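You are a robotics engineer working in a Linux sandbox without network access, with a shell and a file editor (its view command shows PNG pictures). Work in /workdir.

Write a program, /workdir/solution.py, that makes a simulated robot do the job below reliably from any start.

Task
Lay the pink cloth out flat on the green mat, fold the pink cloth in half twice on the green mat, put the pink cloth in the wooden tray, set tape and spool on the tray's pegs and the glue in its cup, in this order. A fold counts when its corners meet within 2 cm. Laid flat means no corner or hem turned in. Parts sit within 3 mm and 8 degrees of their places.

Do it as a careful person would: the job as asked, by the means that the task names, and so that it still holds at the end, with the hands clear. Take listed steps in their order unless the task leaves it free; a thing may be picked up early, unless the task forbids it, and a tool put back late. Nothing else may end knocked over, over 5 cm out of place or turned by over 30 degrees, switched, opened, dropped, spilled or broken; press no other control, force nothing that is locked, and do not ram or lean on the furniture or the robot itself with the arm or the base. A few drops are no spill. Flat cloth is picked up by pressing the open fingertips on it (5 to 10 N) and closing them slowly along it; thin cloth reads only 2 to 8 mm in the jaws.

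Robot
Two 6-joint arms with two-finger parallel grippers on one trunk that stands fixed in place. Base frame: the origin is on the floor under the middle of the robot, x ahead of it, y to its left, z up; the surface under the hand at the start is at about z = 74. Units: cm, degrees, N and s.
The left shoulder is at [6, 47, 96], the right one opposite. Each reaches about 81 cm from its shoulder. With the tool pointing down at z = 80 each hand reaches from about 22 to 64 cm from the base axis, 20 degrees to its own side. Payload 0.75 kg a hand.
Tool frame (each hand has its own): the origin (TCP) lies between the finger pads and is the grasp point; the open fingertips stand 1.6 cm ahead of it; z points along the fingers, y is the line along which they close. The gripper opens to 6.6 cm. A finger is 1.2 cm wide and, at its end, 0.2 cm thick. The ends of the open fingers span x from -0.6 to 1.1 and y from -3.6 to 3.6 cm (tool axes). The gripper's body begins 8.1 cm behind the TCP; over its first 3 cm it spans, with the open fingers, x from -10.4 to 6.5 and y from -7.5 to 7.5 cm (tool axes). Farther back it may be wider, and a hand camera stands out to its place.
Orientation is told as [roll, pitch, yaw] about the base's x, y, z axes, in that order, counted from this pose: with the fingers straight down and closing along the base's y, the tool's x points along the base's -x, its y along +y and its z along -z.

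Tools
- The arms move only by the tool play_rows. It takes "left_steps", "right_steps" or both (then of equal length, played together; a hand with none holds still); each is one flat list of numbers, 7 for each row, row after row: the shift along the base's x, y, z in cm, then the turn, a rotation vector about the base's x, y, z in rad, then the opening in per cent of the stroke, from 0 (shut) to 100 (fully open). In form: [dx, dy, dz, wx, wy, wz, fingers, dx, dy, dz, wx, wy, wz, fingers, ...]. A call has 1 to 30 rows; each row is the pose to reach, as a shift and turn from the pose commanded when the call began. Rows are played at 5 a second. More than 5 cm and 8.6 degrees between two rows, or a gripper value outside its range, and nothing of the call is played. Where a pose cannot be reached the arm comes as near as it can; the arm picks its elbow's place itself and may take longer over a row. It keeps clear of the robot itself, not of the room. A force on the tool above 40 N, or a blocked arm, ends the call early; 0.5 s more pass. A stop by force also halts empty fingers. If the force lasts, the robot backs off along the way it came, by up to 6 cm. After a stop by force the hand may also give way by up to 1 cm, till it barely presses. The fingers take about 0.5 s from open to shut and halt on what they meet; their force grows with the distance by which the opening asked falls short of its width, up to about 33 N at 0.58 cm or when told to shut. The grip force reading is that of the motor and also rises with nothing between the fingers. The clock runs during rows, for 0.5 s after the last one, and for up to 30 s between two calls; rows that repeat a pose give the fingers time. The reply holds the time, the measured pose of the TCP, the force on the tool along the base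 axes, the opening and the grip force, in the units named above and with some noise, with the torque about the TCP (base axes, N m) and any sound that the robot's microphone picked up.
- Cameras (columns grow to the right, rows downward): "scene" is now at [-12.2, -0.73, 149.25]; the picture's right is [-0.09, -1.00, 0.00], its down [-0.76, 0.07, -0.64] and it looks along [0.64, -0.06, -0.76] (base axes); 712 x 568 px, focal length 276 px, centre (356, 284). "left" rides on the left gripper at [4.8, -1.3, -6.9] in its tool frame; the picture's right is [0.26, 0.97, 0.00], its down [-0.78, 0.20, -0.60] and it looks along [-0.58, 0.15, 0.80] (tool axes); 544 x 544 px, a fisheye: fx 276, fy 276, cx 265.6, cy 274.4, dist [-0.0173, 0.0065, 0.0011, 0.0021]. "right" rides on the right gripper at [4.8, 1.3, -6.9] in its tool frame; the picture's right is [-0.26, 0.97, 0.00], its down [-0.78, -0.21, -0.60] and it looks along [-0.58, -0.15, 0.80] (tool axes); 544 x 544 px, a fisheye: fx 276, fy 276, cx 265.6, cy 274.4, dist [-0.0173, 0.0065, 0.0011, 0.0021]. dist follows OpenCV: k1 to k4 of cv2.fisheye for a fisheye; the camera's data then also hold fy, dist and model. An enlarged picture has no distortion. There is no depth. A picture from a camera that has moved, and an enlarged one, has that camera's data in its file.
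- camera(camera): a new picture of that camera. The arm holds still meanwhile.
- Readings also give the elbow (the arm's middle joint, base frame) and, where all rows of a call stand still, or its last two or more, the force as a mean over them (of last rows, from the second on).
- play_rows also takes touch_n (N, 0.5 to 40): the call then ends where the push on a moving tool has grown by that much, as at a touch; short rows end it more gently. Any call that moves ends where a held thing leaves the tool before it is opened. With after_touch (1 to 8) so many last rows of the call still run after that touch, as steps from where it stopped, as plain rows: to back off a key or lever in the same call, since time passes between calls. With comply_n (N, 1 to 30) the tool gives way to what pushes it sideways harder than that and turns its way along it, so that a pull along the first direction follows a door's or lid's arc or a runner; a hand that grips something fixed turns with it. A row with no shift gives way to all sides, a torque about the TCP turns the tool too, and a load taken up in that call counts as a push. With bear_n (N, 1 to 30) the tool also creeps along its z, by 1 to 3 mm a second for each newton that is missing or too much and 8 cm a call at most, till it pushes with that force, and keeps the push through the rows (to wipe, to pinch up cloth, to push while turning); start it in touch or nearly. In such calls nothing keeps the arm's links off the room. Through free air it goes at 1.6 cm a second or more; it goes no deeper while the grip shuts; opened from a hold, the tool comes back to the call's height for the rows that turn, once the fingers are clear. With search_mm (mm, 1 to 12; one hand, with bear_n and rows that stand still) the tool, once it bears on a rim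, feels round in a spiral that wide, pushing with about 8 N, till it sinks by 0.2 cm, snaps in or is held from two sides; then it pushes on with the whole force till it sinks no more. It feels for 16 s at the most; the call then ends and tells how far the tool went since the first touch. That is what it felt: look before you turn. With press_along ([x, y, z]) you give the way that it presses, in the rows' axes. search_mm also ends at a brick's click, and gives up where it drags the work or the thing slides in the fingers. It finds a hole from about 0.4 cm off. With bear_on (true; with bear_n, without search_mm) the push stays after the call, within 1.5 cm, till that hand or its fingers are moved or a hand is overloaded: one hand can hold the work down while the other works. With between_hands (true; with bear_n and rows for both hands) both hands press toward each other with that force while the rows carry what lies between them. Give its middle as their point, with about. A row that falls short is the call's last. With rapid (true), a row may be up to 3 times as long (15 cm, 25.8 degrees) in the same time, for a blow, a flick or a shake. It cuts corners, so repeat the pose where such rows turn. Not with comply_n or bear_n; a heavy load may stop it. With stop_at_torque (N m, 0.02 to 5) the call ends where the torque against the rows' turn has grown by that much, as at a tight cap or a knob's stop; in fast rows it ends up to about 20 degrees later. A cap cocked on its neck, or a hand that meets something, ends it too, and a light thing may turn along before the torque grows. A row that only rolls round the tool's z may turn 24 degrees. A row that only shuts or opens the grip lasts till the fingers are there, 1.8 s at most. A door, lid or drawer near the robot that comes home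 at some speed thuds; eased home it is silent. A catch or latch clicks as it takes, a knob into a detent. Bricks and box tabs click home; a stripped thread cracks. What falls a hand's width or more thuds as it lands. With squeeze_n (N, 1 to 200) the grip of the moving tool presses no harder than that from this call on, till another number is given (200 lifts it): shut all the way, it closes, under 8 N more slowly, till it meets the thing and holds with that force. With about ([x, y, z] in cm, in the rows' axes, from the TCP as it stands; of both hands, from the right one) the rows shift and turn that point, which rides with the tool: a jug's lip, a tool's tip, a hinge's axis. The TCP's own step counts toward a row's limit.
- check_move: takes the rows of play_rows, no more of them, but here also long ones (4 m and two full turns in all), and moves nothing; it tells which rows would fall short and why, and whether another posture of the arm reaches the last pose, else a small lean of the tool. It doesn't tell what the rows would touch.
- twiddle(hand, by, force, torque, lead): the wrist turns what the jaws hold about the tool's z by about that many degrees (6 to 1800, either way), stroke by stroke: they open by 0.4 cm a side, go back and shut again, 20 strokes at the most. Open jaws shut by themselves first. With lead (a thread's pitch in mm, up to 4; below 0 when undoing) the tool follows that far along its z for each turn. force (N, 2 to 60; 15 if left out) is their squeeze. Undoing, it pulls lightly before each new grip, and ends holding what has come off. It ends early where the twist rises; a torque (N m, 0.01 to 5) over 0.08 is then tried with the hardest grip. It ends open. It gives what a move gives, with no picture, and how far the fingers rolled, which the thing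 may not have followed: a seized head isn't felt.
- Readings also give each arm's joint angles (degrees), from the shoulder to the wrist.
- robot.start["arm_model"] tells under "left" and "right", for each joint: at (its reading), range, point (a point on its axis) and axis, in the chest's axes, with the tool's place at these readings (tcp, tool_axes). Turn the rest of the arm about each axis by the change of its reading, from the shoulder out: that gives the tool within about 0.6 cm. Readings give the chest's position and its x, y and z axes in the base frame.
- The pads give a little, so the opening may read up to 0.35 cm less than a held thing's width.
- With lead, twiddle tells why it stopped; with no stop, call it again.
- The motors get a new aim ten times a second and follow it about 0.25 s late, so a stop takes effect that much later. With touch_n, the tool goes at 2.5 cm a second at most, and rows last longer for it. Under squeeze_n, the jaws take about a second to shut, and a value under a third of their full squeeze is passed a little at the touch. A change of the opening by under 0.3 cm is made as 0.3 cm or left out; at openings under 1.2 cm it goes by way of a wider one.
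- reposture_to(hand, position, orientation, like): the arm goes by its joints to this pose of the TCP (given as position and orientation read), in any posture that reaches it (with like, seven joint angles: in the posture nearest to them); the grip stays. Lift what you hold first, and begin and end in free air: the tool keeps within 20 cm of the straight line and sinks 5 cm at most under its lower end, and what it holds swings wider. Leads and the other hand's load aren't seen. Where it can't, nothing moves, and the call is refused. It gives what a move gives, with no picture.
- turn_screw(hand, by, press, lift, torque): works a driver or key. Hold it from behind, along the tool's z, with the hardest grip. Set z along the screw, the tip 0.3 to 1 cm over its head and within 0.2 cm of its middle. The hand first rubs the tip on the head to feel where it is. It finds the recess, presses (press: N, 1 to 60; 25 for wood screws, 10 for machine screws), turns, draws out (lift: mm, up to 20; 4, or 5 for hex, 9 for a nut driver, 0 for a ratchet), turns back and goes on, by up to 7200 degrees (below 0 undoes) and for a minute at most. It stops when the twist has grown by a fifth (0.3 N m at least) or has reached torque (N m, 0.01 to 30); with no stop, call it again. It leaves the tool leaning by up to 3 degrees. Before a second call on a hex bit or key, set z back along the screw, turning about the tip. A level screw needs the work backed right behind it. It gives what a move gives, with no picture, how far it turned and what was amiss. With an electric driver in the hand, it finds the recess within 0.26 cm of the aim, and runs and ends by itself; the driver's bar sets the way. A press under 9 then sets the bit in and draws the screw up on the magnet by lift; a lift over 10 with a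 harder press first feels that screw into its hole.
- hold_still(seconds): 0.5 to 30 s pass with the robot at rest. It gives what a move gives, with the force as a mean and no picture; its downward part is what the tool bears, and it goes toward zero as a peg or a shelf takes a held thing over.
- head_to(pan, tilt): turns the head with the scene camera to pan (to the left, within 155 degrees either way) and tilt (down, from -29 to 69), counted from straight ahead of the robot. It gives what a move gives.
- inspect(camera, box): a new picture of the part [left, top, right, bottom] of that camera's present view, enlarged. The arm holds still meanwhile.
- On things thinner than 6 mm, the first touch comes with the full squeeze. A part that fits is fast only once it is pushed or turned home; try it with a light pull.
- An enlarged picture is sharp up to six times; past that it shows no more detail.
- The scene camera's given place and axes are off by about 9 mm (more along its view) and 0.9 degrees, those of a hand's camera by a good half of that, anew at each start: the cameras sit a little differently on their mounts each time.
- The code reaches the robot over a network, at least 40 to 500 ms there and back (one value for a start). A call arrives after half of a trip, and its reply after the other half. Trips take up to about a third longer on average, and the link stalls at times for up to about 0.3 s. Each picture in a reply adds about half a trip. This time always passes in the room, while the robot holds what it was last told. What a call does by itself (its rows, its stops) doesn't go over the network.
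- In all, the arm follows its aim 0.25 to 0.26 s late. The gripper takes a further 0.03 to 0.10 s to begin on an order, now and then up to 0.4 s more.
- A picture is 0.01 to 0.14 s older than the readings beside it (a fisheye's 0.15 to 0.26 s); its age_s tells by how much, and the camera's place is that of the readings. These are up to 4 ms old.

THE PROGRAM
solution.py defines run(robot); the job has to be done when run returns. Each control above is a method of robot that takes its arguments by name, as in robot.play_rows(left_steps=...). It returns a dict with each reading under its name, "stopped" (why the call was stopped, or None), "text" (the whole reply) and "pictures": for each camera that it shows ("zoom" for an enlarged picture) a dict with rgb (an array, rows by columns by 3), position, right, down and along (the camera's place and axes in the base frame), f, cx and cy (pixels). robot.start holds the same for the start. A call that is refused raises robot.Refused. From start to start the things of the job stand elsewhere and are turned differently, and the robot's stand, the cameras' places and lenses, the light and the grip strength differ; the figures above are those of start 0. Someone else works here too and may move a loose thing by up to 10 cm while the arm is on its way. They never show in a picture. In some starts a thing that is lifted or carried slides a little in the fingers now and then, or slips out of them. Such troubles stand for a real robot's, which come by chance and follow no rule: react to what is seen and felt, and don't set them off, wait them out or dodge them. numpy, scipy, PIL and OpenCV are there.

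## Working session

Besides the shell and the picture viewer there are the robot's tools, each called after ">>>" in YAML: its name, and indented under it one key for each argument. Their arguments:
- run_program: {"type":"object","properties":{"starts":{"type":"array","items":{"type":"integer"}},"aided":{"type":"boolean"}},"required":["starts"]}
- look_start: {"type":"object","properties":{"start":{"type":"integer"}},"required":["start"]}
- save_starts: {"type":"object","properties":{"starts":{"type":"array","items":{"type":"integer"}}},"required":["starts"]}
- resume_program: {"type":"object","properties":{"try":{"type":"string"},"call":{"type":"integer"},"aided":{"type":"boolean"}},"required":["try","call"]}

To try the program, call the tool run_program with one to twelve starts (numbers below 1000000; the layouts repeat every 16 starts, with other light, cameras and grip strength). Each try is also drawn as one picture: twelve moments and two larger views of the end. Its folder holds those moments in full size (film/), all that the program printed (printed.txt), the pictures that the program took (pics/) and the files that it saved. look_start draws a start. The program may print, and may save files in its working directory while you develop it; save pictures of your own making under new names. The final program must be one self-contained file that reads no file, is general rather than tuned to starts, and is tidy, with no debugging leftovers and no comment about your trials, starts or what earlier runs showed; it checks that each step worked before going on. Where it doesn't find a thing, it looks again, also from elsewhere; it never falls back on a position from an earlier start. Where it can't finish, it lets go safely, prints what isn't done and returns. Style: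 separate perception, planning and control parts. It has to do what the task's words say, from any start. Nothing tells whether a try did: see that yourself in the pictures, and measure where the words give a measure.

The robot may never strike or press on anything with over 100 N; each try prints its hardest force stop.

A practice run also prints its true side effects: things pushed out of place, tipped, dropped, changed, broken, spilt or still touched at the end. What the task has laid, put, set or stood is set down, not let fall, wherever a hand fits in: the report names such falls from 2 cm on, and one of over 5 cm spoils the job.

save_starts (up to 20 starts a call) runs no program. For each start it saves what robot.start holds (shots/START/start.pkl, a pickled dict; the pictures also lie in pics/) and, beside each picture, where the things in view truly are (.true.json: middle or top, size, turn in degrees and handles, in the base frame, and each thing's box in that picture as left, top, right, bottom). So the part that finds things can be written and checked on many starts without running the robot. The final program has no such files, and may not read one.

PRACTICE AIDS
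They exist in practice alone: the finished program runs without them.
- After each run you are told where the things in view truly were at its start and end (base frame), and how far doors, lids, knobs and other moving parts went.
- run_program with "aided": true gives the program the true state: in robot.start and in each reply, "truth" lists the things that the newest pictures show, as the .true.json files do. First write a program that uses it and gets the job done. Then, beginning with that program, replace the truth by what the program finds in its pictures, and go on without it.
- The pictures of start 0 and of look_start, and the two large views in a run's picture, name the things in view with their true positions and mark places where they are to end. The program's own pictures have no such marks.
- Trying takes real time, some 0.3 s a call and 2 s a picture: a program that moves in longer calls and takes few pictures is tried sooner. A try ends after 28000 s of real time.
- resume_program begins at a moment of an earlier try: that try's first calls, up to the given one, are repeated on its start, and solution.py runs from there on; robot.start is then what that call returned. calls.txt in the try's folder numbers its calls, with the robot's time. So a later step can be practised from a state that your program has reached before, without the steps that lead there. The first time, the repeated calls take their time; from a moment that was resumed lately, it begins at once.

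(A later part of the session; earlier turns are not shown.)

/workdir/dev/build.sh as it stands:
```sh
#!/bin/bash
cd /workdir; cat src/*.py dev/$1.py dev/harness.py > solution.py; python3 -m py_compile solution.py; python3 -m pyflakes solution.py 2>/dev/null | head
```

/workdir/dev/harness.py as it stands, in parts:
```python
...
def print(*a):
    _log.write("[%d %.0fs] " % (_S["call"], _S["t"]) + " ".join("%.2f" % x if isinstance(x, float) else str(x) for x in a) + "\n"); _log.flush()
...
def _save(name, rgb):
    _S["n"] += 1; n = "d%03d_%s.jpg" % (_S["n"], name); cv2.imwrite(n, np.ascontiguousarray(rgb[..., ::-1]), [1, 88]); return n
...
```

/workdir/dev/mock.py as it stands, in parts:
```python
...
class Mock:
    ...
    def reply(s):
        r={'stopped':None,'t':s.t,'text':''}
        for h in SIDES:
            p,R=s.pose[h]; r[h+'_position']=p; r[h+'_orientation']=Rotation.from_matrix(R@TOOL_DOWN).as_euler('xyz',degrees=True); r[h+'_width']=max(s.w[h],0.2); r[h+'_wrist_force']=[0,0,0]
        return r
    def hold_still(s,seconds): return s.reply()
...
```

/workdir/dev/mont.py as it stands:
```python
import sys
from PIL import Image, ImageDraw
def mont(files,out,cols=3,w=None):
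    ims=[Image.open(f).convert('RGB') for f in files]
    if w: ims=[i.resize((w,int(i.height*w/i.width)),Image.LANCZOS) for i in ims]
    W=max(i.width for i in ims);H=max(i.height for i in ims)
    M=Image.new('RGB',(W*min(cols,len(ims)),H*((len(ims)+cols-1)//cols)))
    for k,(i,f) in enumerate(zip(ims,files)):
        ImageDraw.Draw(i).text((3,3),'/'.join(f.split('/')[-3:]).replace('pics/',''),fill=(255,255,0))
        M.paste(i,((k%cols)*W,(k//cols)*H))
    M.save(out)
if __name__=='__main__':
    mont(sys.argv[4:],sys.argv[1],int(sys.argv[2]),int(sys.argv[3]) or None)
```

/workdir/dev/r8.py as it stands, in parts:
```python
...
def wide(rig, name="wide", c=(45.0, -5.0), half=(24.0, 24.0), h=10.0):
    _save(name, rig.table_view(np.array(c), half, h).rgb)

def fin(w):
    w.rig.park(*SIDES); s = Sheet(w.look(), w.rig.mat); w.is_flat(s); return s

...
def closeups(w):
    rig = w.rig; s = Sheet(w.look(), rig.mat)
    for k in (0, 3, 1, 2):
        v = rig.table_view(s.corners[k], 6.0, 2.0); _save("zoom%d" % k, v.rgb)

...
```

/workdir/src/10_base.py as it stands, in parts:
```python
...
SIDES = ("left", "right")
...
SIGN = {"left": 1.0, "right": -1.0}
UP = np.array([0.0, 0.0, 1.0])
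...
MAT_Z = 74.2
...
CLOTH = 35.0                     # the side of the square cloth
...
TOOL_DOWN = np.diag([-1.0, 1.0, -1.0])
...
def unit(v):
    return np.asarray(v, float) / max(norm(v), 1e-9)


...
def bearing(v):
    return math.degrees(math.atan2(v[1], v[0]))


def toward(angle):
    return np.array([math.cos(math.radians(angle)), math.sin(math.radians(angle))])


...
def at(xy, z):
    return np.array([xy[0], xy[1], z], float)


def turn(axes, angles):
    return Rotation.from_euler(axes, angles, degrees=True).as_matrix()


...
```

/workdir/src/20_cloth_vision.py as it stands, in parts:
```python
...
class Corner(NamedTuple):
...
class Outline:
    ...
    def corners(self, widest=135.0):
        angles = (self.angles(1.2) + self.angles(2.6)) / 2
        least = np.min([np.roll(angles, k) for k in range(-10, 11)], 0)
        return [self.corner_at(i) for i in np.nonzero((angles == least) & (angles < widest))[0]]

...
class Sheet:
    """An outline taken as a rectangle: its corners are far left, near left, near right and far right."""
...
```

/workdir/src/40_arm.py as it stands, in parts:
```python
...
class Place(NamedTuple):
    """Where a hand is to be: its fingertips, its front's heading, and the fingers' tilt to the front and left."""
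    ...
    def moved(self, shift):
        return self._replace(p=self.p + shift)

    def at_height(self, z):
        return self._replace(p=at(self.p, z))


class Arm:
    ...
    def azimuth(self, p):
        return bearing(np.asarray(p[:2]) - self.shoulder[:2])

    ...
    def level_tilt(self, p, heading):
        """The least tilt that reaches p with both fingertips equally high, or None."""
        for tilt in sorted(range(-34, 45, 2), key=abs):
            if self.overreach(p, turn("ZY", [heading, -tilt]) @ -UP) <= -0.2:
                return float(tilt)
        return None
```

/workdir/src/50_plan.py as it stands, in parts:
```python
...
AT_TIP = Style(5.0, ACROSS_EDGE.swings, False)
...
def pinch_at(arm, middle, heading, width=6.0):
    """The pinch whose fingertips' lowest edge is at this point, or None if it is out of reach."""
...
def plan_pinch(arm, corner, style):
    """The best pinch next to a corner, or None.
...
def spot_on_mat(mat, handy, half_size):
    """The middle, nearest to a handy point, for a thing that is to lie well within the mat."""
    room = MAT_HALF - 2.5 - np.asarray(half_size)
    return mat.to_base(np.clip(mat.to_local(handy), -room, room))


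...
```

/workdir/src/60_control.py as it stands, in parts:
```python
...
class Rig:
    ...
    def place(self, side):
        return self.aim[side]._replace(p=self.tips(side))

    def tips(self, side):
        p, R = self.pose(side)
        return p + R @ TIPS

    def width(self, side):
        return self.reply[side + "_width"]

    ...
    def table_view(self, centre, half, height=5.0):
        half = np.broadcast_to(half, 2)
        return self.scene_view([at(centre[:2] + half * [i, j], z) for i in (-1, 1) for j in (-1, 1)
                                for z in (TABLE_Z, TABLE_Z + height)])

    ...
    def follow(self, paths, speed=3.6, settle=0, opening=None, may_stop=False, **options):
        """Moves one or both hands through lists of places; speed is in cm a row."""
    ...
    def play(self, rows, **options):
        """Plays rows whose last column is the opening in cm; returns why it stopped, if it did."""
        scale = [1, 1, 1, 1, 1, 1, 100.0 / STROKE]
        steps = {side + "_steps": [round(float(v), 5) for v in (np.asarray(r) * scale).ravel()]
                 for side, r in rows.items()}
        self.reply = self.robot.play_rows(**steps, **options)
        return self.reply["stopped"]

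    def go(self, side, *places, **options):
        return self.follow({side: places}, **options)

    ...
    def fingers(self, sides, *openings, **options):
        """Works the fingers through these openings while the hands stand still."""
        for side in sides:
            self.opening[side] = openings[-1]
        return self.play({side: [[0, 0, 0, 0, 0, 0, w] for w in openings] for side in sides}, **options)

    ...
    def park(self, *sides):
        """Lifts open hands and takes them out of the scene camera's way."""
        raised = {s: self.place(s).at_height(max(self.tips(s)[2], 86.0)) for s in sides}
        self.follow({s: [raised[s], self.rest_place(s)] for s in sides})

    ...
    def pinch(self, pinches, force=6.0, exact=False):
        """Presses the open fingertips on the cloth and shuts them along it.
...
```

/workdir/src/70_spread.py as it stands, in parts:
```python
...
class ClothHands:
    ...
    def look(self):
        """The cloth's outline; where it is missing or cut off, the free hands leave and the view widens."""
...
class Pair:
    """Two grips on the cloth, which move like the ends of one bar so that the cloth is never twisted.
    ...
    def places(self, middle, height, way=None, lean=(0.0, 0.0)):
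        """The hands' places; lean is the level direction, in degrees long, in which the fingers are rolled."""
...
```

>>> resume_program:
  try: "049_start7"
  call: 63
  aided: true

```text
start 7: the program ran to its end; ended at 234 s after 33 calls; force stops 0; side effects: none; picture: runs/055_start7/film.png
truly, at the start (base frame, cm): pink cloth middle [47.5, 32.1, 76.5], its own corners [[36.7, 33.5, 74.3], [43.6, 27.7, 74.1], [43.6, 23.8, 74.6], [50.9, 37.3, 74.1]], 20% lying open; green mat top [49.0, -10.0, 74.2], turned -90.0 degrees; wooden tray top [56.0, -47.0, 74.5], turned -90.0 degrees; narrow green tape roll middle [29.9, -39.7, 74.8], turned -175.0 degrees; copper wire spool middle [30.6, -46.9, 76.0], turned 172.0 degrees; small white glue bottle middle [30.0, -54.9, 78.7], turned -167.0 degrees; wooden tray middle [51.5, -47.0, 75.7], turned -90.0 degrees
truly, at the end (base frame, cm): pink cloth middle [45.9, -21.0, 75.6], its own corners [[45.0, -23.2, 74.3], [58.3, -13.1, 77.6], [34.5, -30.9, 74.3], [39.6, -26.9, 74.2]], 30% lying open; green mat top [49.0, -10.0, 74.2], turned -90.0 degrees; wooden tray top [56.0, -47.0, 74.5], turned -90.0 degrees; narrow green tape roll middle [29.9, -39.7, 74.8], turned -175.0 degrees; copper wire spool middle [30.6, -46.9, 76.0], turned 172.0 degrees; small white glue bottle middle [30.0, -54.9, 78.7], turned -167.0 degrees; wooden tray middle [51.5, -47.0, 75.7], turned -90.0 degrees
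EXC on.py", line 1938, in relay
    rig.follow({x: [p.place.moved(8 * UP)] for x, p in pins.items()}, opening=width)
                    ^^^^^^^
AttributeError: 'NoneType' object has no attribute 'place'
```

```bash
cd /workdir; cut -c1-330 runs/055_start7/log.txt; rm -f /tmp/m.png; python3 dev/mont.py /tmp/m.png 4 450 runs/055_start7/d0*
```

```text
[1 152s] (fin(w), relay(w), relay(w, d=8.0, pics=False), relay(w, d=5.0, width=4.0, pics=False), closeups(w))
[3 153s]   look d001_scene.jpg cover 0.98 [[27.6, 11.0, 74.5], [62.9, 11.0, 74.3], [62.8, -24.1, 74.6], [28.7, -23.4, 74.3]] 0.98
[3 153s]   flat? True flaw 0.62 cover 0.983 sides [34.34 34.81 35.03 34.74] diag [48.46 49.77] dents [0.19 0.2  0.16 0.45] cham [0.16 0.21 0.86 0.56] ext 21.1 TRUE open 0.98 sides [35.3 34.4 34.1 35.1] z [0.  0.2 0.  0.3]
[4 153s]   look d002_scene.jpg cover 0.98 [[27.6, 11.0, 74.5], [62.9, 11.0, 74.3], [62.8, -24.1, 74.6], [28.7, -23.4, 74.3]] 0.98
[4 153s] pins {'left': Pinch(place=Place(p=array([33.49, 10.58, 74.2 ]), heading=-88.88184897223846, tilt=0.0, roll=0.0), middle=array([33.49, 10.58]), width=5.0, swing=0.0, inset=0.0, slide=array([0., 0.])), 'right': Pinch(place=Place(p=array([ 34.08, -19.84,  74.2 ]), heading=91.11815102776156, tilt=0.0, roll=0.0), middle=arra
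[8 170s]   pinch left [33.49 10.58] head -89 tilt 0 swing 0.00 err [0.1  0.2  0.14] roll 0.8 w 0.18 F [-1.8, 1.8, 8.9]
[8 170s]   pinch right [ 34.08 -19.84] head 91 tilt 0 swing 0.00 err [0.21 0.15 0.17] roll -0.2 w 0.21 F [0.2, -0.7, 9.1]
[19 192s]   look d007_scene.jpg cover 0.68 [[33.0, 9.8, 74.3], [55.7, 9.1, 74.3], [54.0, -26.3, 74.3], [29.2, -24.1, 74.3]] 0.69
[19 192s]   flat? False flaw 9.52 cover 0.678 sides [22.63 34.27 25.81 34.84] diag [42.73 41.59] dents [0.12 0.54 0.42 0.44] cham [0.35 0.02 0.87 0.91] ext 20.0 TRUE open 0.69 sides [22.7 34.1 24.9 35.4] z [0. 0. 0. 0.]
[20 192s]   look d008_scene.jpg cover 0.68 [[33.0, 9.8, 74.3], [55.7, 9.1, 74.3], [54.0, -26.3, 74.3], [29.2, -24.1, 74.3]] 0.69
[20 192s] pins {'left': Pinch(place=Place(p=array([40.12,  8.  , 74.2 ]), heading=-96.18810204723603, tilt=0.0, roll=0.0), middle=array([40.12,  8.  ]), width=5.0, swing=0.0, inset=0.0, slide=array([0., 0.])), 'right': Pinch(place=Place(p=array([ 36.91, -21.6 ,  74.2 ]), heading=83.81189795276397, tilt=0.0, roll=0.0), middle=arr
[25 211s]   pinch left [40.12  8.  ] head -96 tilt 0 swing 0.00 err [-0.25 -0.46  0.11] roll 1.1 w 0.00 F [-2.6, 3.6, 8.7]
[25 211s]   pinch right [ 36.91 -21.6 ] head 84 tilt 0 swing 0.00 err [0.03 0.31 0.21] roll 0.3 w 0.23 F [-3.9, -1.7, 9.6]
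[32 233s]   look d009_scene.jpg cover 0.31 [[45.0, -23.2, 74.3], [58.3, -13.1, 77.6], [34.5, -30.9, 74.3], [39.6, -26.9, 74.2]] 0.30
[33 233s]   look d010_scene.jpg cover 0.31 [[45.0, -23.2, 74.3], [58.3, -13.1, 77.6], [34.5, -30.9, 74.3], [39.6, -26.9, 74.2]] 0.30
[33 233s] pins {'left': None, 'right': Pinch(place=Place(p=array([ 37.91, -29.2 ,  74.2 ]), heading=90.08987404387585, tilt=0.0, roll=0.0), middle=array([ 37.91, -29.2 ]), width=4.0, swing=0.0, inset=0.0, slide=array([0., 0.]))}
[33 233s] Traceback (most recent call last):
  File "solution.py", line 2042, in run
    try: _run(_Robot(robot))
         ~~~~^^^^^^^^^^^^^^^
  File "solution.py", line 1886, in run
    rig = _restore(robot, "049"); w = Spreader(rig); print(q[0]); eval(q[0])
                                                                  ~~~~^^^^^^
  File "<string>", line 1, in <module>
  File "solution.py", line 1938, in relay
    rig.follow({x: [p.place.moved(8 * UP)] for x, p in pins.items()}, opening=width)
                    ^^^^^^^
AttributeError: 'NoneType' object has no attribute 'place'

[33 233s] real time 194
```

View /tmp/m.png

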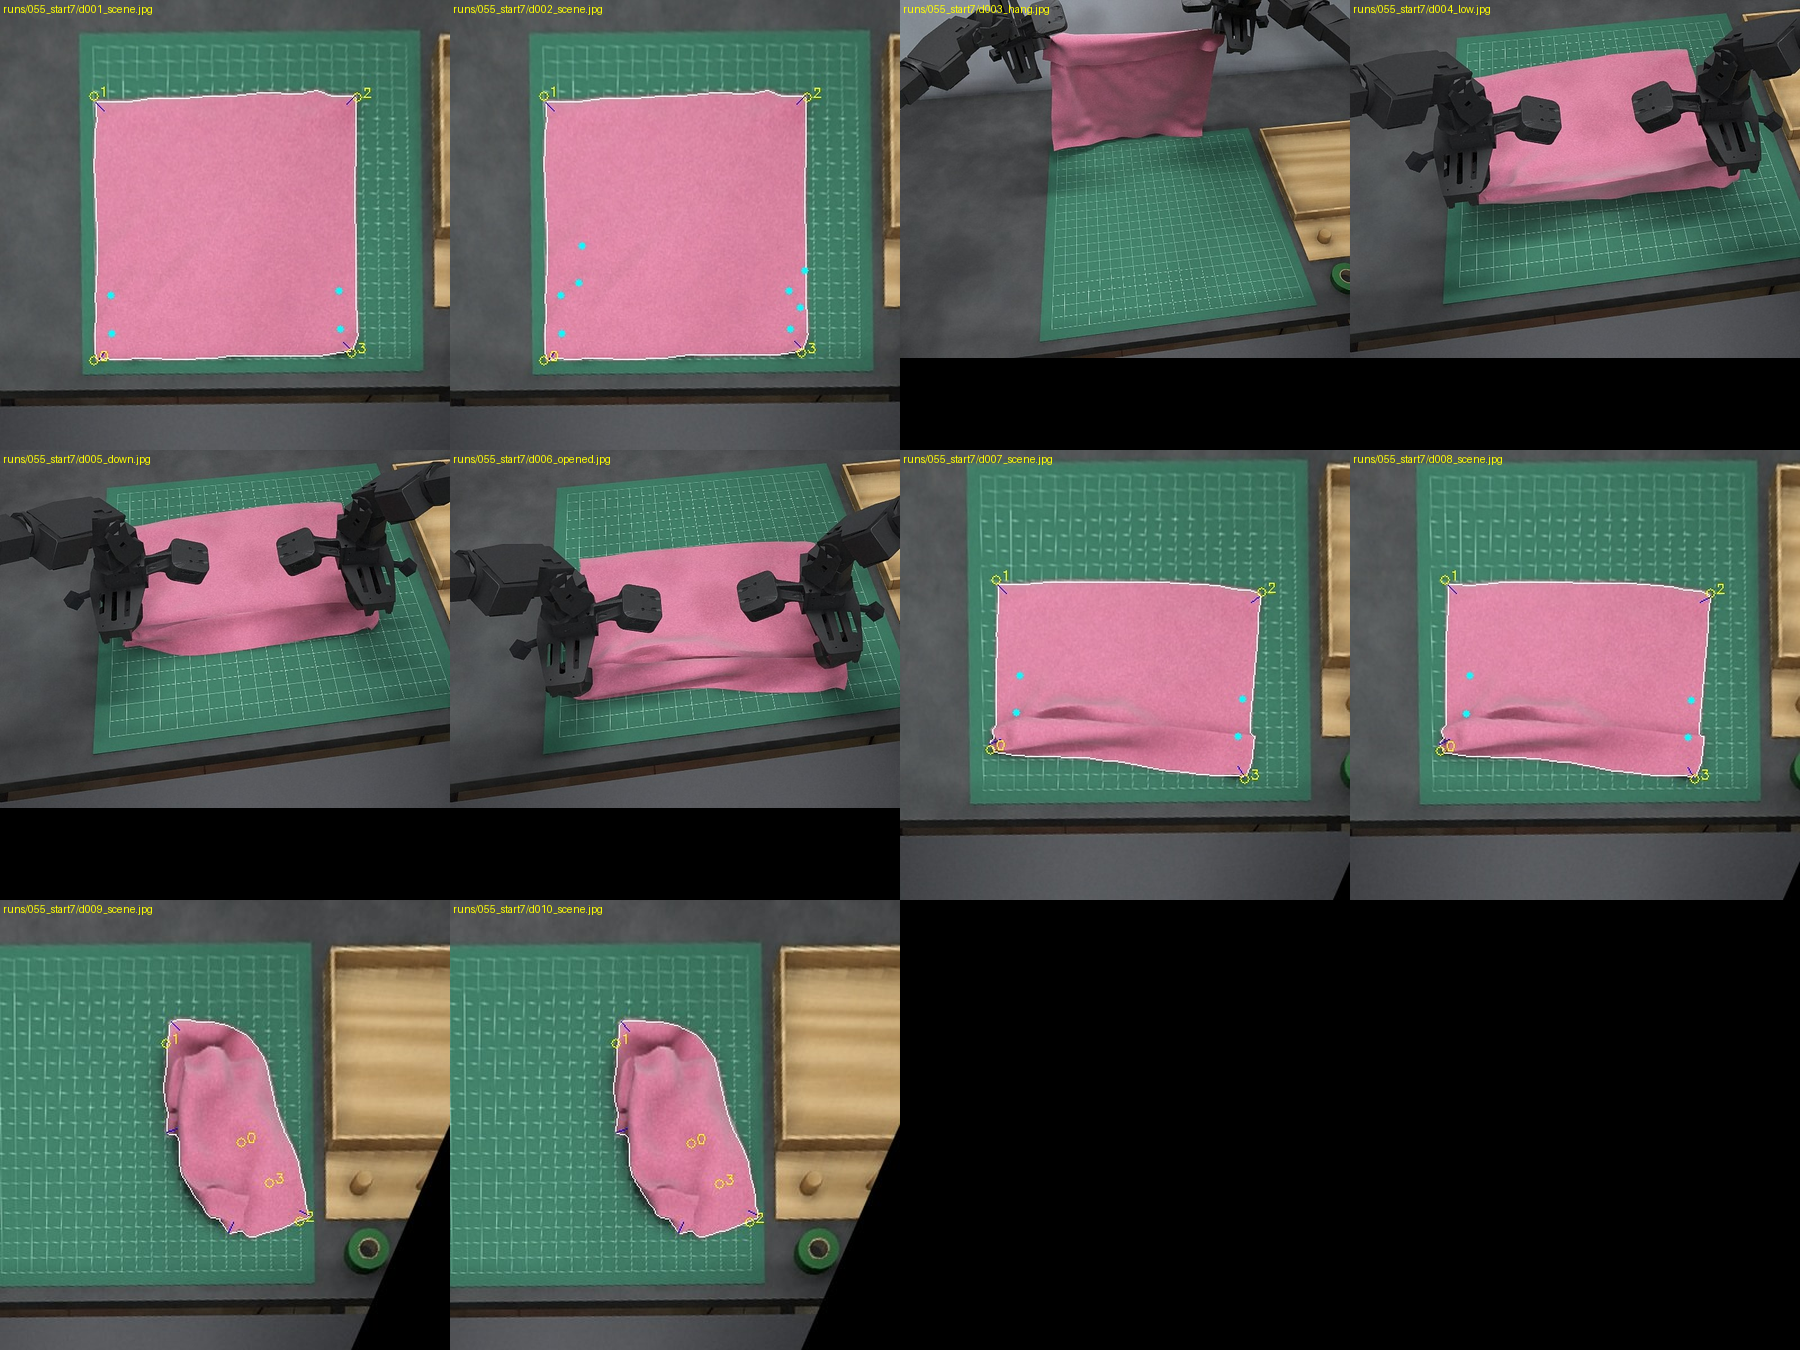

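```bash
cd /workdir; cat >> dev/r8.py <<'EOF'

def drag(w, k=1, extra=2.0, force=3.0, d=1.8, s=2.0, out=0.7, D=None):
    rig = w.rig; sh = Sheet(w.look(), rig.mat)
    n = toward(rig.mat.yaw) * (1 if k == 1 else -1); cs = dict(zip(SIDES, (sh.corners[1], sh.corners[2]) if k == 1 else (sh.corners[0], sh.corners[3])))
    t = unit(cs["right"] - cs["left"])
    pins = {x: pinch_at(rig.arms[x], cs[x] + d * n + SIGN[x] * s * t, bearing(SIGN[x] * t), 0.0) for x in SIDES}
    rig.follow({x: [p.place.moved(8 * UP), p.place.moved(0.8 * UP)] for x, p in pins.items()}, opening=0.0, settle=1)
    run = {x: (CLOTH - sh.sides[j] + extra if D is None else D) for x, j in zip(SIDES, (0, 2))}
    steps = int(max(run.values()) / 0.8) + 1; shares = np.r_[np.zeros(10), np.linspace(0, 1, steps + 1)[1:], 1]
    rig.play({x: np.c_[np.outer(shares, -n * run[x] - SIGN[x] * out * t), np.zeros((len(shares), 5))] for x in SIDES}, bear_n=force, press_along=[0, 0, -1])
    print("dragged", run, [rig.tips(x) - pins[x].place.p for x in SIDES], [rig.reply[x + "_wrist_force"] for x in SIDES])
    rig.follow({x: [rig.place(x).moved(5 * UP)] for x in SIDES}, speed=1.5)
    fin(w)

def relay2(w, d=6.0, s=2.2, width=5.0, k=1, lean=35.0, low=1.6, out=3.0, pics=True, stretch=1.0, pressed=False):
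    rig = w.rig; sh = Sheet(w.look(), rig.mat)
    n = sh.inwards[k]; cs = dict(zip(SIDES, (sh.corners[1], sh.corners[2]) if k == 1 else (sh.corners[0], sh.corners[3])))
    t = unit(cs["right"] - cs["left"])
    pins = {x: pinch_at(rig.arms[x], cs[x] + d * n + SIGN[x] * s * t, bearing(SIGN[x] * t), width) for x in SIDES}
    rig.follow({x: [p.place.moved(8 * UP)] for x, p in pins.items()}, opening=width)
    rig.pinch(pins)
    pair = Pair(rig); pair.span += stretch; H = CLOTH - d - width / 2; f = d - width / 2
    trail = toward(rig.mat.yaw) * (1 if k == 1 else -1); middle = spot_on_mat(rig.mat, (45.5, -2.0), CLOTH / 2) + 1.5 * trail
    end = middle - trail * (CLOTH / 2 - d - width / 2)
    pair.follow(pair.places(pair.middle, 8.0, pair.way), pair.places(middle, H + 3.5), pair.places(end + (H + 4.0) * trail, H + 2.5), settle=3)
    pair.follow(pair.places(end + 4.0 * trail, f + 3.0, None, -lean * trail), pair.places(end, f + 1.0, None, -lean * trail), pair.places(end + 0.5 * trail, low, None, -lean * trail), speed=2.5, settle=1)
    if pics: wide(rig, "low", (42, -2), (20, 24), 8)
    rig.fingers(SIDES, 2.0)
    rig.follow({x: [rig.place(x).moved(at(2.5 * trail * 0, 3.0)), rig.place(x).moved(7 * UP)] for x in SIDES}, speed=1.5)
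    fin(w)
EOF
cat > dev/queue <<'EOF'
(relay2(w), drag(w), relay2(w, d=8.0, lean=20), drag(w), relay2(w, d=5.0, width=4.0), drag(w), closeups(w))
EOF
dev/build.sh r8
```

```text
(no output)
```

>>> resume_program:
  try: "049_start7"
  call: 63
  aided: true

```text
start 7: the program ran to its end; ended at 231 s after 32 calls; force stops 0; side effects: kit cloth is still touched; picture: runs/056_start7/film.png
truly, at the start (base frame, cm): pink cloth middle [47.5, 32.1, 76.5], its own corners [[36.7, 33.5, 74.3], [43.6, 27.7, 74.1], [43.6, 23.8, 74.6], [50.9, 37.3, 74.1]], 20% lying open; green mat top [49.0, -10.0, 74.2], turned -90.0 degrees; wooden tray top [56.0, -47.0, 74.5], turned -90.0 degrees; narrow green tape roll middle [29.9, -39.7, 74.8], turned -175.0 degrees; copper wire spool middle [30.6, -46.9, 76.0], turned 172.0 degrees; small white glue bottle middle [30.0, -54.9, 78.7], turned -167.0 degrees; wooden tray middle [51.5, -47.0, 75.7], turned -90.0 degrees
truly, at the end (base frame, cm): pink cloth middle [45.5, -4.9, 74.8], its own corners [[44.3, 9.3, 74.3], [54.7, 12.7, 74.3], [61.2, -19.8, 74.3], [37.2, -21.8, 74.2]], 64% lying open; green mat top [49.0, -10.0, 74.2], turned -90.0 degrees; wooden tray top [56.0, -47.0, 74.5], turned -90.0 degrees; narrow green tape roll middle [29.9, -39.7, 74.8], turned -175.0 degrees; copper wire spool middle [30.6, -46.9, 76.0], turned 172.0 degrees; small white glue bottle middle [30.0, -54.9, 78.7], turned -167.0 degrees; wooden tray middle [51.5, -47.0, 75.7], turned -90.0 degrees
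EXC  in call
           ~~~~~~~~~~~~^^
Refused: steps must be a list of 7 to 210 entries
```

```bash
cd /workdir; grep -v "look\|pressed" runs/056_start7/log.txt | cut -c1-260; rm -f /tmp/m.png; python3 dev/mont.py /tmp/m.png 5 380 $(ls runs/056_start7/d0* | awk 'NR>1' | grep -v "d004\|d006\|d009\|d011\|d014")
```

```text
[1 152s] (relay2(w), drag(w), relay2(w, d=8.0, lean=20), drag(w), relay2(w, d=5.0, width=4.0), drag(w), closeups(w))
[5 167s]   pinch left [33.49 10.58] head -89 tilt 0 swing 0.00 err [-0.47  0.24  0.11] roll 0.1 w 0.23 F [-3.3, 3.8, 9.3]
[5 167s]   pinch right [ 34.08 -19.82] head 91 tilt 0 swing 0.00 err [-0.33 -0.25  0.15] roll -0.1 w 0.18 F [-0.4, 0.3, 9.2]
[12 184s]   flat? False flaw 5.76 cover 0.817 sides [27.51 35.88 29.7  34.33] diag [44.79 45.73] dents [0.75 0.59 0.18 0.38] cham [0.   0.5  1.39 0.79] ext 21.3 TRUE open 0.83 sides [29.7 34.1 28.1 35. ] z [0. 0. 0. 0.]
[15 194s] dragged {'left': np.float64(9.518041355953937), 'right': np.float64(7.245674313031799)} [array([-8.99,  0.76,  0.2 ]), array([-7.26, -0.66,  0.14])] [[7.5, -5.9, 7.5], [6.8, 4.7, 7.1]]
[18 199s]   flat? False flaw 4.89 cover 0.893 sides [28.64 35.25 34.73 35.12] diag [48.5  45.97] dents [0.23 1.77 0.19 0.32] cham [ 0.21 -0.15  1.64  0.74] ext 24.8 TRUE open 0.9 sides [28.4 33.4 32.6 35.1] z [-0.2  0.   0.   0. ]
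[22 210s]   pinch left [34.99 10.29] head -89 tilt 0 swing 0.00 err [0.21 0.28 0.12] roll 0.9 w 0.18 F [-0.6, 1.3, 10.2]
[22 210s]   pinch right [ 35.6  -20.55] head 91 tilt 0 swing 0.00 err [-0.08 -0.41  0.17] roll -0.2 w 0.18 F [-0.4, -0.6, 8.5]
[29 226s]   flat? False flaw 13.57 cover 0.619 sides [17.35 37.42 25.78 34.26] diag [44.44 38.6 ] dents [0.21 0.43 1.05 0.38] cham [1.39 0.78 1.74 0.57] ext 24.5 TRUE open 0.64 sides [11.  32.2 24.1 33.2] z [0. 0. 0. 0.]
[31 231s] Traceback (most recent call last):
  File "solution.py", line 2072, in run
    try: _run(_Robot(robot))
         ~~~~^^^^^^^^^^^^^^^
  File "solution.py", line 1886, in run
    rig = _restore(robot, "049"); w = Spreader(rig); print(q[0]); eval(q[0])
                                                                  ~~~~^^^^^^
  File "<string>", line 1, in <module>
  File "solution.py", line 1963, in drag
    rig.play({x: np.c_[np.outer(shares, -n * run[x] - SIGN[x] * out * t), np.zeros((len(shares), 5))] for x in SIDES}, bear_n=force, press_along=[0, 0, -1])
    ~~~~~~~~^^^^^^^^^^^^^^^^^^^^^^^^^^^^^^^^^^^^^^^^^^^^^^^^^^^^^^^^^^^^^^^^^^^^^^^^^^^^^^^^^^^^^^^^^^^^^^^^^^^^^^^^^^^^^^^^^^^^^^^^^^^^^^^^^^^^^^^^^^^^^^^^
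  File "solution.py", line 1113, in play
    self.reply = self.robot.play_rows(**steps, **options)
                 ~~~~~~~~~~~~~~~~~~~~^^^^^^^^^^^^^^^^^^^^
  File "solution.py", line 2001, in g
    r = f(**k); _S["call"] += 1; _S["t"] = r.get("t", _S["t"])
           ~~~~~~~~~~~~^^
Refused: steps must be a list of 7 to 210 entries

[31 231s] real time 129
```

View /tmp/m.png

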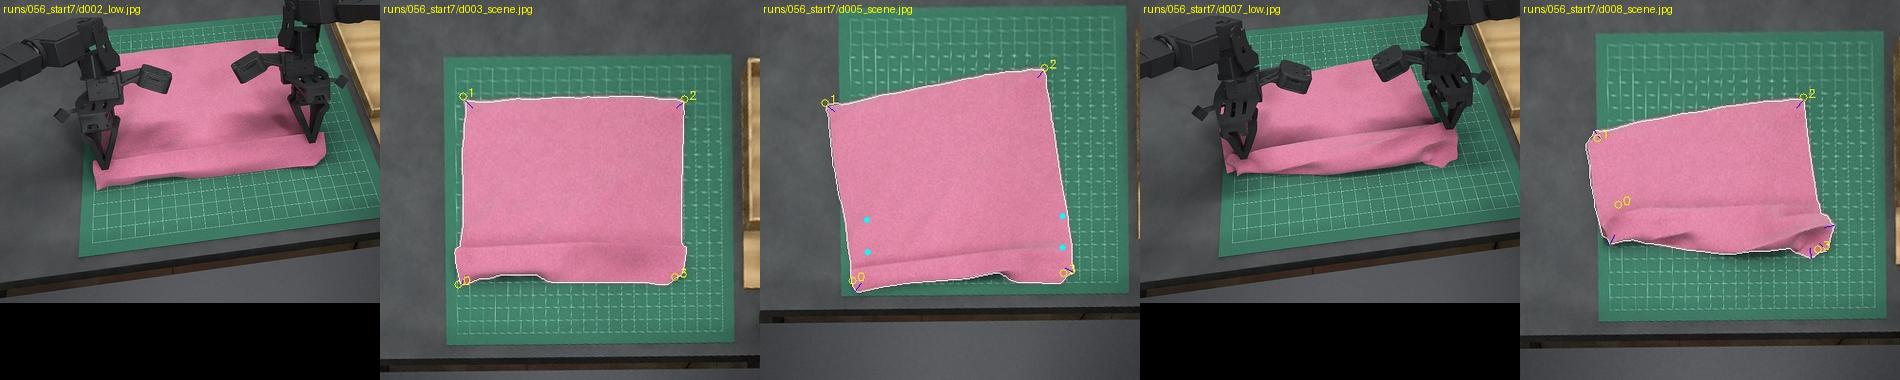

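```bash
cd /workdir; cat >> dev/r8.py <<'EOF'

def relay3(w, d=6.0, s=2.2, width=5.0, lean=25.0, pics=True, stretch=1.0, x=25.5):
    rig = w.rig; sh = Sheet(w.look(), rig.mat)
    n = sh.inwards[1]; cs = dict(zip(SIDES, (sh.corners[1], sh.corners[2])))
    t = unit(cs["right"] - cs["left"])
    pins = {x: pinch_at(rig.arms[x], cs[x] + d * n + SIGN[x] * s * t, bearing(SIGN[x] * t), width) for x in SIDES}
    rig.follow({x: [p.place.moved(8 * UP)] for x, p in pins.items()}, opening=width)
    rig.pinch(pins)
    pair = Pair(rig); pair.span += stretch; H = CLOTH - d - width / 2
    back = toward(rig.mat.yaw); middle = spot_on_mat(rig.mat, (45.5, -2.0), CLOTH / 2); end = np.array([x + 1.5, middle[1]])
    pair.follow(pair.places(pair.middle, 8.0, pair.way), pair.places(middle, H + 3.5), pair.places(end + (H + 6.0) * back, H + 2.5), settle=3)
    pair.follow(pair.places(end + 7.5 * back, 3.8, None, lean * back), pair.places(end, 1.1, None, lean * back), speed=2.5, settle=1)
    rig.fingers(SIDES, 2.5)
    pair.follow(*[{s: rig.place(s).moved(at(-1.5 * back, rise)) for s in SIDES} for rise in (2.5, 8.0)], speed=1.5)
    fin(w)

def drag(w, k=3, D=12.0, force=2.0, d=1.8, s=2.0, out=0.7):
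    rig = w.rig; sh = Sheet(w.look(), rig.mat)
    n = toward(rig.mat.yaw) * (1 if k == 1 else -1); cs = dict(zip(SIDES, (sh.corners[1], sh.corners[2]) if k == 1 else (sh.corners[0], sh.corners[3])))
    t = unit(cs["right"] - cs["left"]); a = {}; b = {}
    for x in SIDES:
        p = cs[x] + d * n + SIGN[x] * s * t; q = p - n * D - SIGN[x] * out * t; h = rig.arms[x].azimuth(q)
        tilt = rig.arms[x].level_tilt(at(q, MAT_Z + 3), h)
        edge = turn("ZY", [h, -tilt]) @ TOOL_DOWN @ [0.55 * np.clip(tilt / 6.0, -1.0, 1.0), 0.0, 0.0]
        a[x] = Place(at(p, MAT_Z) - edge, h, tilt); b[x] = q - p
    rig.follow({x: [p.moved(8 * UP), p.moved(0.8 * UP)] for x, p in a.items()}, opening=0.0, settle=1)
    steps = min(int(D / 0.8) + 1, 19); shares = np.r_[np.zeros(10), np.linspace(0, 1, steps + 1)[1:], 1]
    rig.play({x: np.c_[np.outer(shares, b[x]), np.zeros((len(shares), 5))] for x in SIDES}, bear_n=force, press_along=[0, 0, -1])
    print("dragged", [p.tilt for p in a.values()], [rig.tips(x) - a[x].p for x in SIDES], [rig.reply[x + "_wrist_force"] for x in SIDES])
    rig.follow({x: [rig.place(x).moved(5 * UP)] for x in SIDES}, speed=1.5)
    fin(w)
EOF
cat > dev/queue <<'EOF'
(relay3(w), drag(w), relay3(w, d=5.0, width=4.0), drag(w, D=11), relay3(w, d=4.0, width=4.0), drag(w, D=10), closeups(w))
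EOF
dev/build.sh r8
```

```text
(no output)
```

>>> resume_program:
  try: "049_start7"
  call: 63
  aided: true

```text
start 7: the program ran to its end; ended at 219 s after 23 calls; force stops 0; side effects: kit cloth is still touched; picture: runs/057_start7/film.png
truly, at the start (base frame, cm): pink cloth middle [47.5, 32.1, 76.5], its own corners [[36.7, 33.5, 74.3], [43.6, 27.7, 74.1], [43.6, 23.8, 74.6], [50.9, 37.3, 74.1]], 20% lying open; green mat top [49.0, -10.0, 74.2], turned -90.0 degrees; wooden tray top [56.0, -47.0, 74.5], turned -90.0 degrees; narrow green tape roll middle [29.9, -39.7, 74.8], turned -175.0 degrees; copper wire spool middle [30.6, -46.9, 76.0], turned 172.0 degrees; small white glue bottle middle [30.0, -54.9, 78.7], turned -167.0 degrees; wooden tray middle [51.5, -47.0, 75.7], turned -90.0 degrees
truly, at the end (base frame, cm): pink cloth middle [50.4, -4.4, 75.0], its own corners [[43.6, 13.3, 75.3], [62.3, 12.9, 74.3], [64.5, -22.3, 74.3], [40.0, -21.2, 74.8]], 75% lying open; green mat top [49.0, -10.0, 74.2], turned -90.0 degrees; wooden tray top [56.0, -47.0, 74.5], turned -90.0 degrees; narrow green tape roll middle [29.9, -39.7, 74.8], turned -175.0 degrees; copper wire spool middle [30.6, -46.9, 76.0], turned 172.0 degrees; small white glue bottle middle [30.0, -54.9, 78.7], turned -167.0 degrees; wooden tray middle [51.5, -47.0, 75.7], turned -90.0 degrees
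EXC ^^^^^
  File "solution.py", line 1097, in follow
    raise Trouble(stopped)
<run_path>.Trouble: stopped in row 3 (right hand): the held thing left the tool; the commanded pose is now the measured one
```

```bash
cd /workdir; grep -v "look\|pressed" runs/057_start7/log.txt | cut -c1-260; rm -f /tmp/m.png; python3 dev/mont.py /tmp/m.png 5 380 $(ls runs/057_start7/d0* | awk 'NR>1' | grep -v "d003\|d005\|d007\|d009\|d011\|d013")
```

```text
[1 152s] (relay3(w), drag(w), relay3(w, d=5.0, width=4.0), drag(w, D=11), relay3(w, d=4.0, width=4.0), drag(w, D=10), closeups(w))
[5 167s]   pinch left [33.49 10.58] head -89 tilt 0 swing 0.00 err [-0.43  0.08  0.12] roll 0.2 w 0.23 F [-1.8, 2.0, 9.1]
[5 167s]   pinch right [ 34.08 -19.82] head 91 tilt 0 swing 0.00 err [-0.24 -0.21  0.15] roll -0.2 w 0.31 F [1.9, 1.6, 8.8]
[11 183s]   flat? False flaw 6.18 cover 0.770 sides [26.97 35.02 27.21 34.78] diag [43.7  44.65] dents [0.27 0.21 0.21 0.05] cham [ 0.47 -0.18  0.    0.11] ext 21.4 TRUE open 0.8 sides [22.6 34.8 23.5 35.1] z [0. 0. 1. 0.]
[14 194s] dragged [36.0, 16.0] [array([11.46,  0.44,  0.08]), array([10.88, -0.4 ,  0.18])] [[-13.1, 6.2, 5.7], [-12.3, -4.9, 4.1]]
[17 199s]   flat? False flaw 4.74 cover 0.837 sides [28.84 35.33 29.44 35.19] diag [45.57 45.92] dents [0.31 0.05 0.22 0.15] cham [0.37 0.03 0.45 0.11] ext 21.3 TRUE open 0.84 sides [24.6 34.9 25.3 35.3] z [0.  0.  0.5 0. ]
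[22 217s]   pinch left [42.11 10.66] head -91 tilt 0 swing 0.00 err [ 0.26 -0.74  0.17] roll 1.0 w 0.21 F [-5.9, 5.9, 9.1]
[22 217s]   pinch right [ 41.64 -20.27] head 89 tilt 0 swing 0.00 err [-0.23 -0.32  0.2 ] roll -0.3 w 0.00 F [-2.2, -1.0, 7.5]
[23 219s]    STOP stopped in row 3 (right hand): the held thing left the tool; the commanded pose is now the measured one
[23 219s] Traceback (most recent call last):
  File "solution.py", line 2103, in run
    try: _run(_Robot(robot))
         ~~~~^^^^^^^^^^^^^^^
  File "solution.py", line 1886, in run
    rig = _restore(robot, "049"); w = Spreader(rig); print(q[0]); eval(q[0])
                                                                  ~~~~^^^^^^
  File "<string>", line 1, in <module>
  File "solution.py", line 1994, in relay3
    pair.follow(pair.places(pair.middle, 8.0, pair.way), pair.places(middle, H + 3.5), pair.places(end + (H + 6.0) * back, H + 2.5), settle=3)
    ~~~~~~~~~~~^^^^^^^^^^^^^^^^^^^^^^^^^^^^^^^^^^^^^^^^^^^^^^^^^^^^^^^^^^^^^^^^^^^^^^^^^^^^^^^^^^^^^^^^^^^^^^^^^^^^^^^^^^^^^^^^^^^^^^^^^^^^^^^
  File "solution.py", line 1339, in follow
    self.rig.follow({side: [step[side] for step in steps] for side in SIDES}, **options)
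    ~~~~~~~~~~~~~~~^^^^^^^^^^^^^^^^^^^^^^^^^^^^^^^^^^^^^^^^^^^^^^^^^^^^^^^^^^^^^^^^^^^^^
  File "solution.py", line 1097, in follow
    raise Trouble(stopped)
<run_path>.Trouble: stopped in row 3 (right hand): the held thing left the tool; the commanded pose is now the measured one

[23 219s] real time 97
```

View /tmp/m.png

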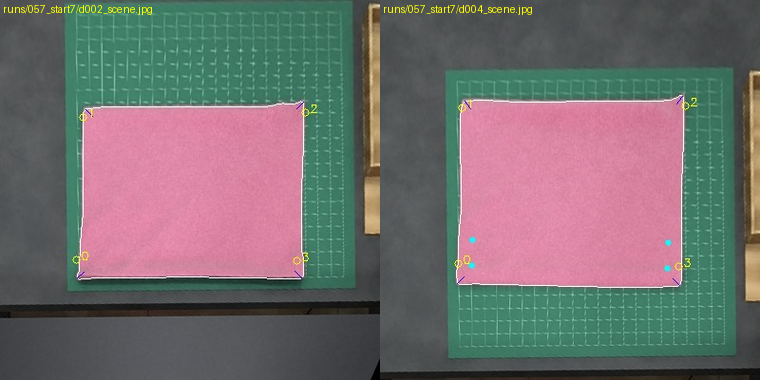

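```bash
cd /workdir; ls runs/05[0-4]*/ | grep -i "zoom\|:" | tr '\n' ' '; head -1 runs/05[0-4]*/log.txt | cut -c1-200; rm -f /tmp/m.png; python3 dev/mont.py /tmp/m.png 4 400 $(ls runs/050*/d*zoom* | head -8)
```

```text
runs/050_start3/: d003_zoom0.jpg d004_zoom3.jpg d005_zoom1.jpg d006_zoom2.jpg d010_zoom0.jpg d011_zoom3.jpg d012_zoom1.jpg d013_zoom2.jpg runs/051_start3/: runs/052_start3/: runs/053_start7/: runs/054_start7/: ==> runs/050_start3/log.txt <==
[1 259s] fin(w), closeups(w), iron(w), fin(w), closeups(w), iron(w, 8.0), fin(w)

==> runs/051_start3/log.txt <==
[1 259s] sc(w,37,(50,),(2.2,)), sc(w,42,(58,),(2.2,),1.0), sc(w,47,(20,55,55),(0.6,1.4,2.6)), sc(w,52,(40,),(2.2,),4.0), fin(w)

==> runs/052_start3/log.txt <==
[1 259s] sc(w,35,(48,48),(0.4,2.2),5.0), sc(w,39,(48,48),(0.4,2.2),10.0), sc(w,43,(20,55,55),(0.6,1.4,2.6),5.0), sc(w,47,(38,38),(0.4,2.2),5.0), sc(w,51,(58,58),(0.4,2.2),6.0), sc(w,55,(48,48),(0.4,2.

==> runs/053_start7/log.txt <==
[1 152s] f1(w)

==> runs/054_start7/log.txt <==
[1 152s] f1(w,stretch=1.5,inset=2.5)
```

View /tmp/m.png

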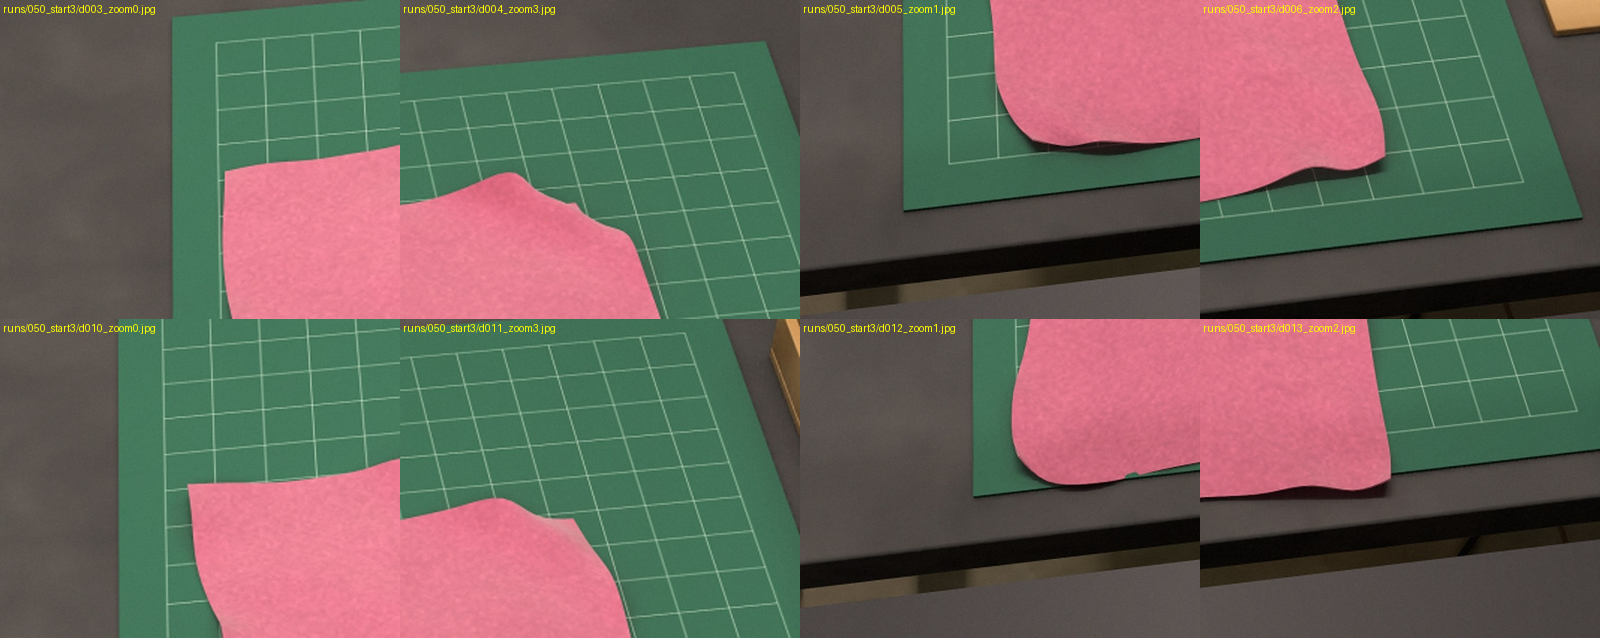

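```bash
cd /workdir; cat >> dev/r8.py <<'EOF'

def nip(w, sh, side, k, u, close=0.0, squeeze=200, wait=0.5, force=6.0, width=5.0, corner=False):
    rig = w.rig; a, b = sh.corners[k], sh.corners[(k + 1) % 4]; n = sh.inwards[k]
    p = a + u * unit(b - a)
    if corner: p = a; n = unit(sh.corners.mean(0) - a)
    pin = plan_pinch(rig.arms[side], Corner(p, n, 90.0), AT_TIP._replace(width=width))
    rig.go(side, rig.place(side).at_height(84), pin.place.moved(6 * UP), pin.place.moved(0.6 * UP), opening=width, settle=1)
    shares = np.r_[np.zeros(12), np.linspace(0, 1, 8)[1:], 1, 1]; rig.opening[side] = close
    rig.play({side: np.c_[np.outer(shares, pin.slide), np.zeros((len(shares), 4)), width + shares * (close - width)]}, bear_n=force, press_along=[0, 0, -1], squeeze_n=squeeze)
    rig.go(side, rig.place(side).moved(at(-2.5 * n, 2.5)), speed=1.5, may_stop=True)
    rig.reply = rig.robot.hold_still(seconds=wait)
    print("nip", side, k, u, close, squeeze, wait, force, "w", rig.width(side), "grip", rig.reply[side + "_gripper_force"])
    rig.go(side, rig.place(side).moved(at(-3.0 * n, 0.0)), speed=1.1, opening=4.0)
    rig.go(side, rig.place(side).moved(6 * UP))
    return rig.tips(side)

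def niptest(w, tests):
    rig = w.rig
    for side, k, u, kw in tests:
        sh = Sheet(w.look(), rig.mat); nip(w, sh, side, k, u, **kw); rig.park(side)
        p = sh.corners[k] + u * unit(sh.corners[(k + 1) % 4] - sh.corners[k])
        _save("zoom", rig.table_view(p, 7.0, 2.0).rgb)
    fin(w)
EOF
cat > dev/queue <<'EOF'
niptest(w, [("left",1,0,dict(corner=True,squeeze=2)), ("left",1,0,dict(corner=True,squeeze=2,wait=20)), ("left",1,0,dict(corner=True,squeeze=2,wait=20)), ("left",0,0,dict(corner=True)), ("left",0,0,dict(corner=True,wait=20)), ("left",0,0,dict(corner=True,wait=20))])
EOF
dev/build.sh r8
```

```text
(no output)
```

>>> resume_program:
  try: "049_start7"
  call: 63
  aided: true

```text
start 7: the program ran to its end; ended at 341 s after 57 calls; force stops 0; side effects: none; picture: runs/058_start7/film.png
truly, at the start (base frame, cm): pink cloth middle [47.5, 32.1, 76.5], its own corners [[36.7, 33.5, 74.3], [43.6, 27.7, 74.1], [43.6, 23.8, 74.6], [50.9, 37.3, 74.1]], 20% lying open; green mat top [49.0, -10.0, 74.2], turned -90.0 degrees; wooden tray top [56.0, -47.0, 74.5], turned -90.0 degrees; narrow green tape roll middle [29.9, -39.7, 74.8], turned -175.0 degrees; copper wire spool middle [30.6, -46.9, 76.0], turned 172.0 degrees; small white glue bottle middle [30.0, -54.9, 78.7], turned -167.0 degrees; wooden tray middle [51.5, -47.0, 75.7], turned -90.0 degrees
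truly, at the end (base frame, cm): pink cloth middle [46.0, 6.7, 74.2], its own corners [[29.5, 25.5, 74.5], [62.7, 22.3, 74.1], [62.1, -11.8, 74.6], [27.8, -9.6, 74.3]], 99% lying open; green mat top [49.0, -10.0, 74.2], turned -90.0 degrees; wooden tray top [56.0, -47.0, 74.5], turned -90.0 degrees; narrow green tape roll middle [29.9, -39.7, 74.8], turned -175.0 degrees; copper wire spool middle [30.6, -46.9, 76.0], turned 172.0 degrees; small white glue bottle middle [30.0, -54.9, 78.7], turned -167.0 degrees; wooden tray middle [51.5, -47.0, 75.7], turned -90.0 degrees
```

```bash
cd /workdir; grep -v "pressed" runs/058_start7/log.txt | cut -c1-260; rm -f /tmp/m.png; python3 dev/mont.py /tmp/m.png 4 400 $(ls runs/058_start7/d0*zoom*)  $(ls runs/058_start7/d0* | tail -1)
```

```text
[1 152s] niptest(w, [("left",1,0,dict(corner=True,squeeze=2)), ("left",1,0,dict(corner=True,squeeze=2,wait=20)), ("left",1,0,dict(corner=True,squeeze=2,wait=20)), ("left",0,0,dict(corner=True)), ("left",0,0,dict(corner=True,wait=20)), ("left",0,0,dict(corner=T
[2 152s]   look d001_scene.jpg cover 0.98 [[27.6, 11.0, 74.5], [62.9, 11.0, 74.3], [62.8, -24.1, 74.6], [28.7, -23.4, 74.3]] 0.98
[6 165s] nip left 1 0 0.00 2 0.50 6.00 w 0.18 grip 11.50
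[11 170s]   look d003_scene.jpg cover 0.96 [[26.4, 12.8, 75.0], [60.3, 12.7, 74.3], [60.4, -22.1, 74.6], [26.7, -21.2, 74.3]] 0.97
[15 203s] nip left 1 0 0.00 2 20 6.00 w 0.18 grip 4.40
[20 208s]   look d005_scene.jpg cover 0.98 [[23.6, 16.0, 74.5], [58.3, 15.0, 74.1], [57.9, -19.8, 74.5], [24.3, -18.5, 74.1]] 0.96
[24 240s] nip left 1 0 0.00 2 20 6.00 w 0.21 grip 1.70
[29 245s]   look d007_scene.jpg cover 0.97 [[22.1, 18.6, 73.1], [56.4, 17.1, 74.1], [55.5, -17.8, 74.5], [22.8, -15.5, 72.3]] 0.95
[33 258s] nip left 0 0 0.00 200 0.50 6.00 w 0.18 grip 33.00
[38 264s]   look d009_scene.jpg cover 1.00 [[23.9, 20.6, 74.5], [57.9, 18.0, 74.1], [56.8, -16.5, 74.6], [23.4, -13.8, 73.1]] 0.99
[42 296s] nip left 0 0 0.00 200 20 6.00 w 0.18 grip 32.90
[47 302s]   look d011_scene.jpg cover 1.01 [[26.6, 22.8, 74.5], [60.4, 19.9, 74.1], [59.0, -14.6, 74.6], [24.8, -12.0, 74.1]] 0.99
[51 334s] nip left 0 0 0.00 200 20 6.00 w 0.21 grip 11.00
[57 341s]   look d013_scene.jpg cover 1.00 [[29.5, 25.5, 74.5], [62.7, 22.3, 74.1], [62.1, -11.8, 74.6], [27.8, -9.6, 74.3]] 0.99
[57 341s]   flat? False flaw 1.50 cover 0.997 sides [35.68 35.28 34.61 35.17] diag [49.21 50.3 ] dents [0.36 0.35 0.12 0.46] cham [2.11 0.85 0.42 0.67] ext 35.3 TRUE open 0.99 sides [33.4 35.1 34.4 34.1] z [-0.2  0.2  0.   0.3]
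[57 341s] real time 259
```

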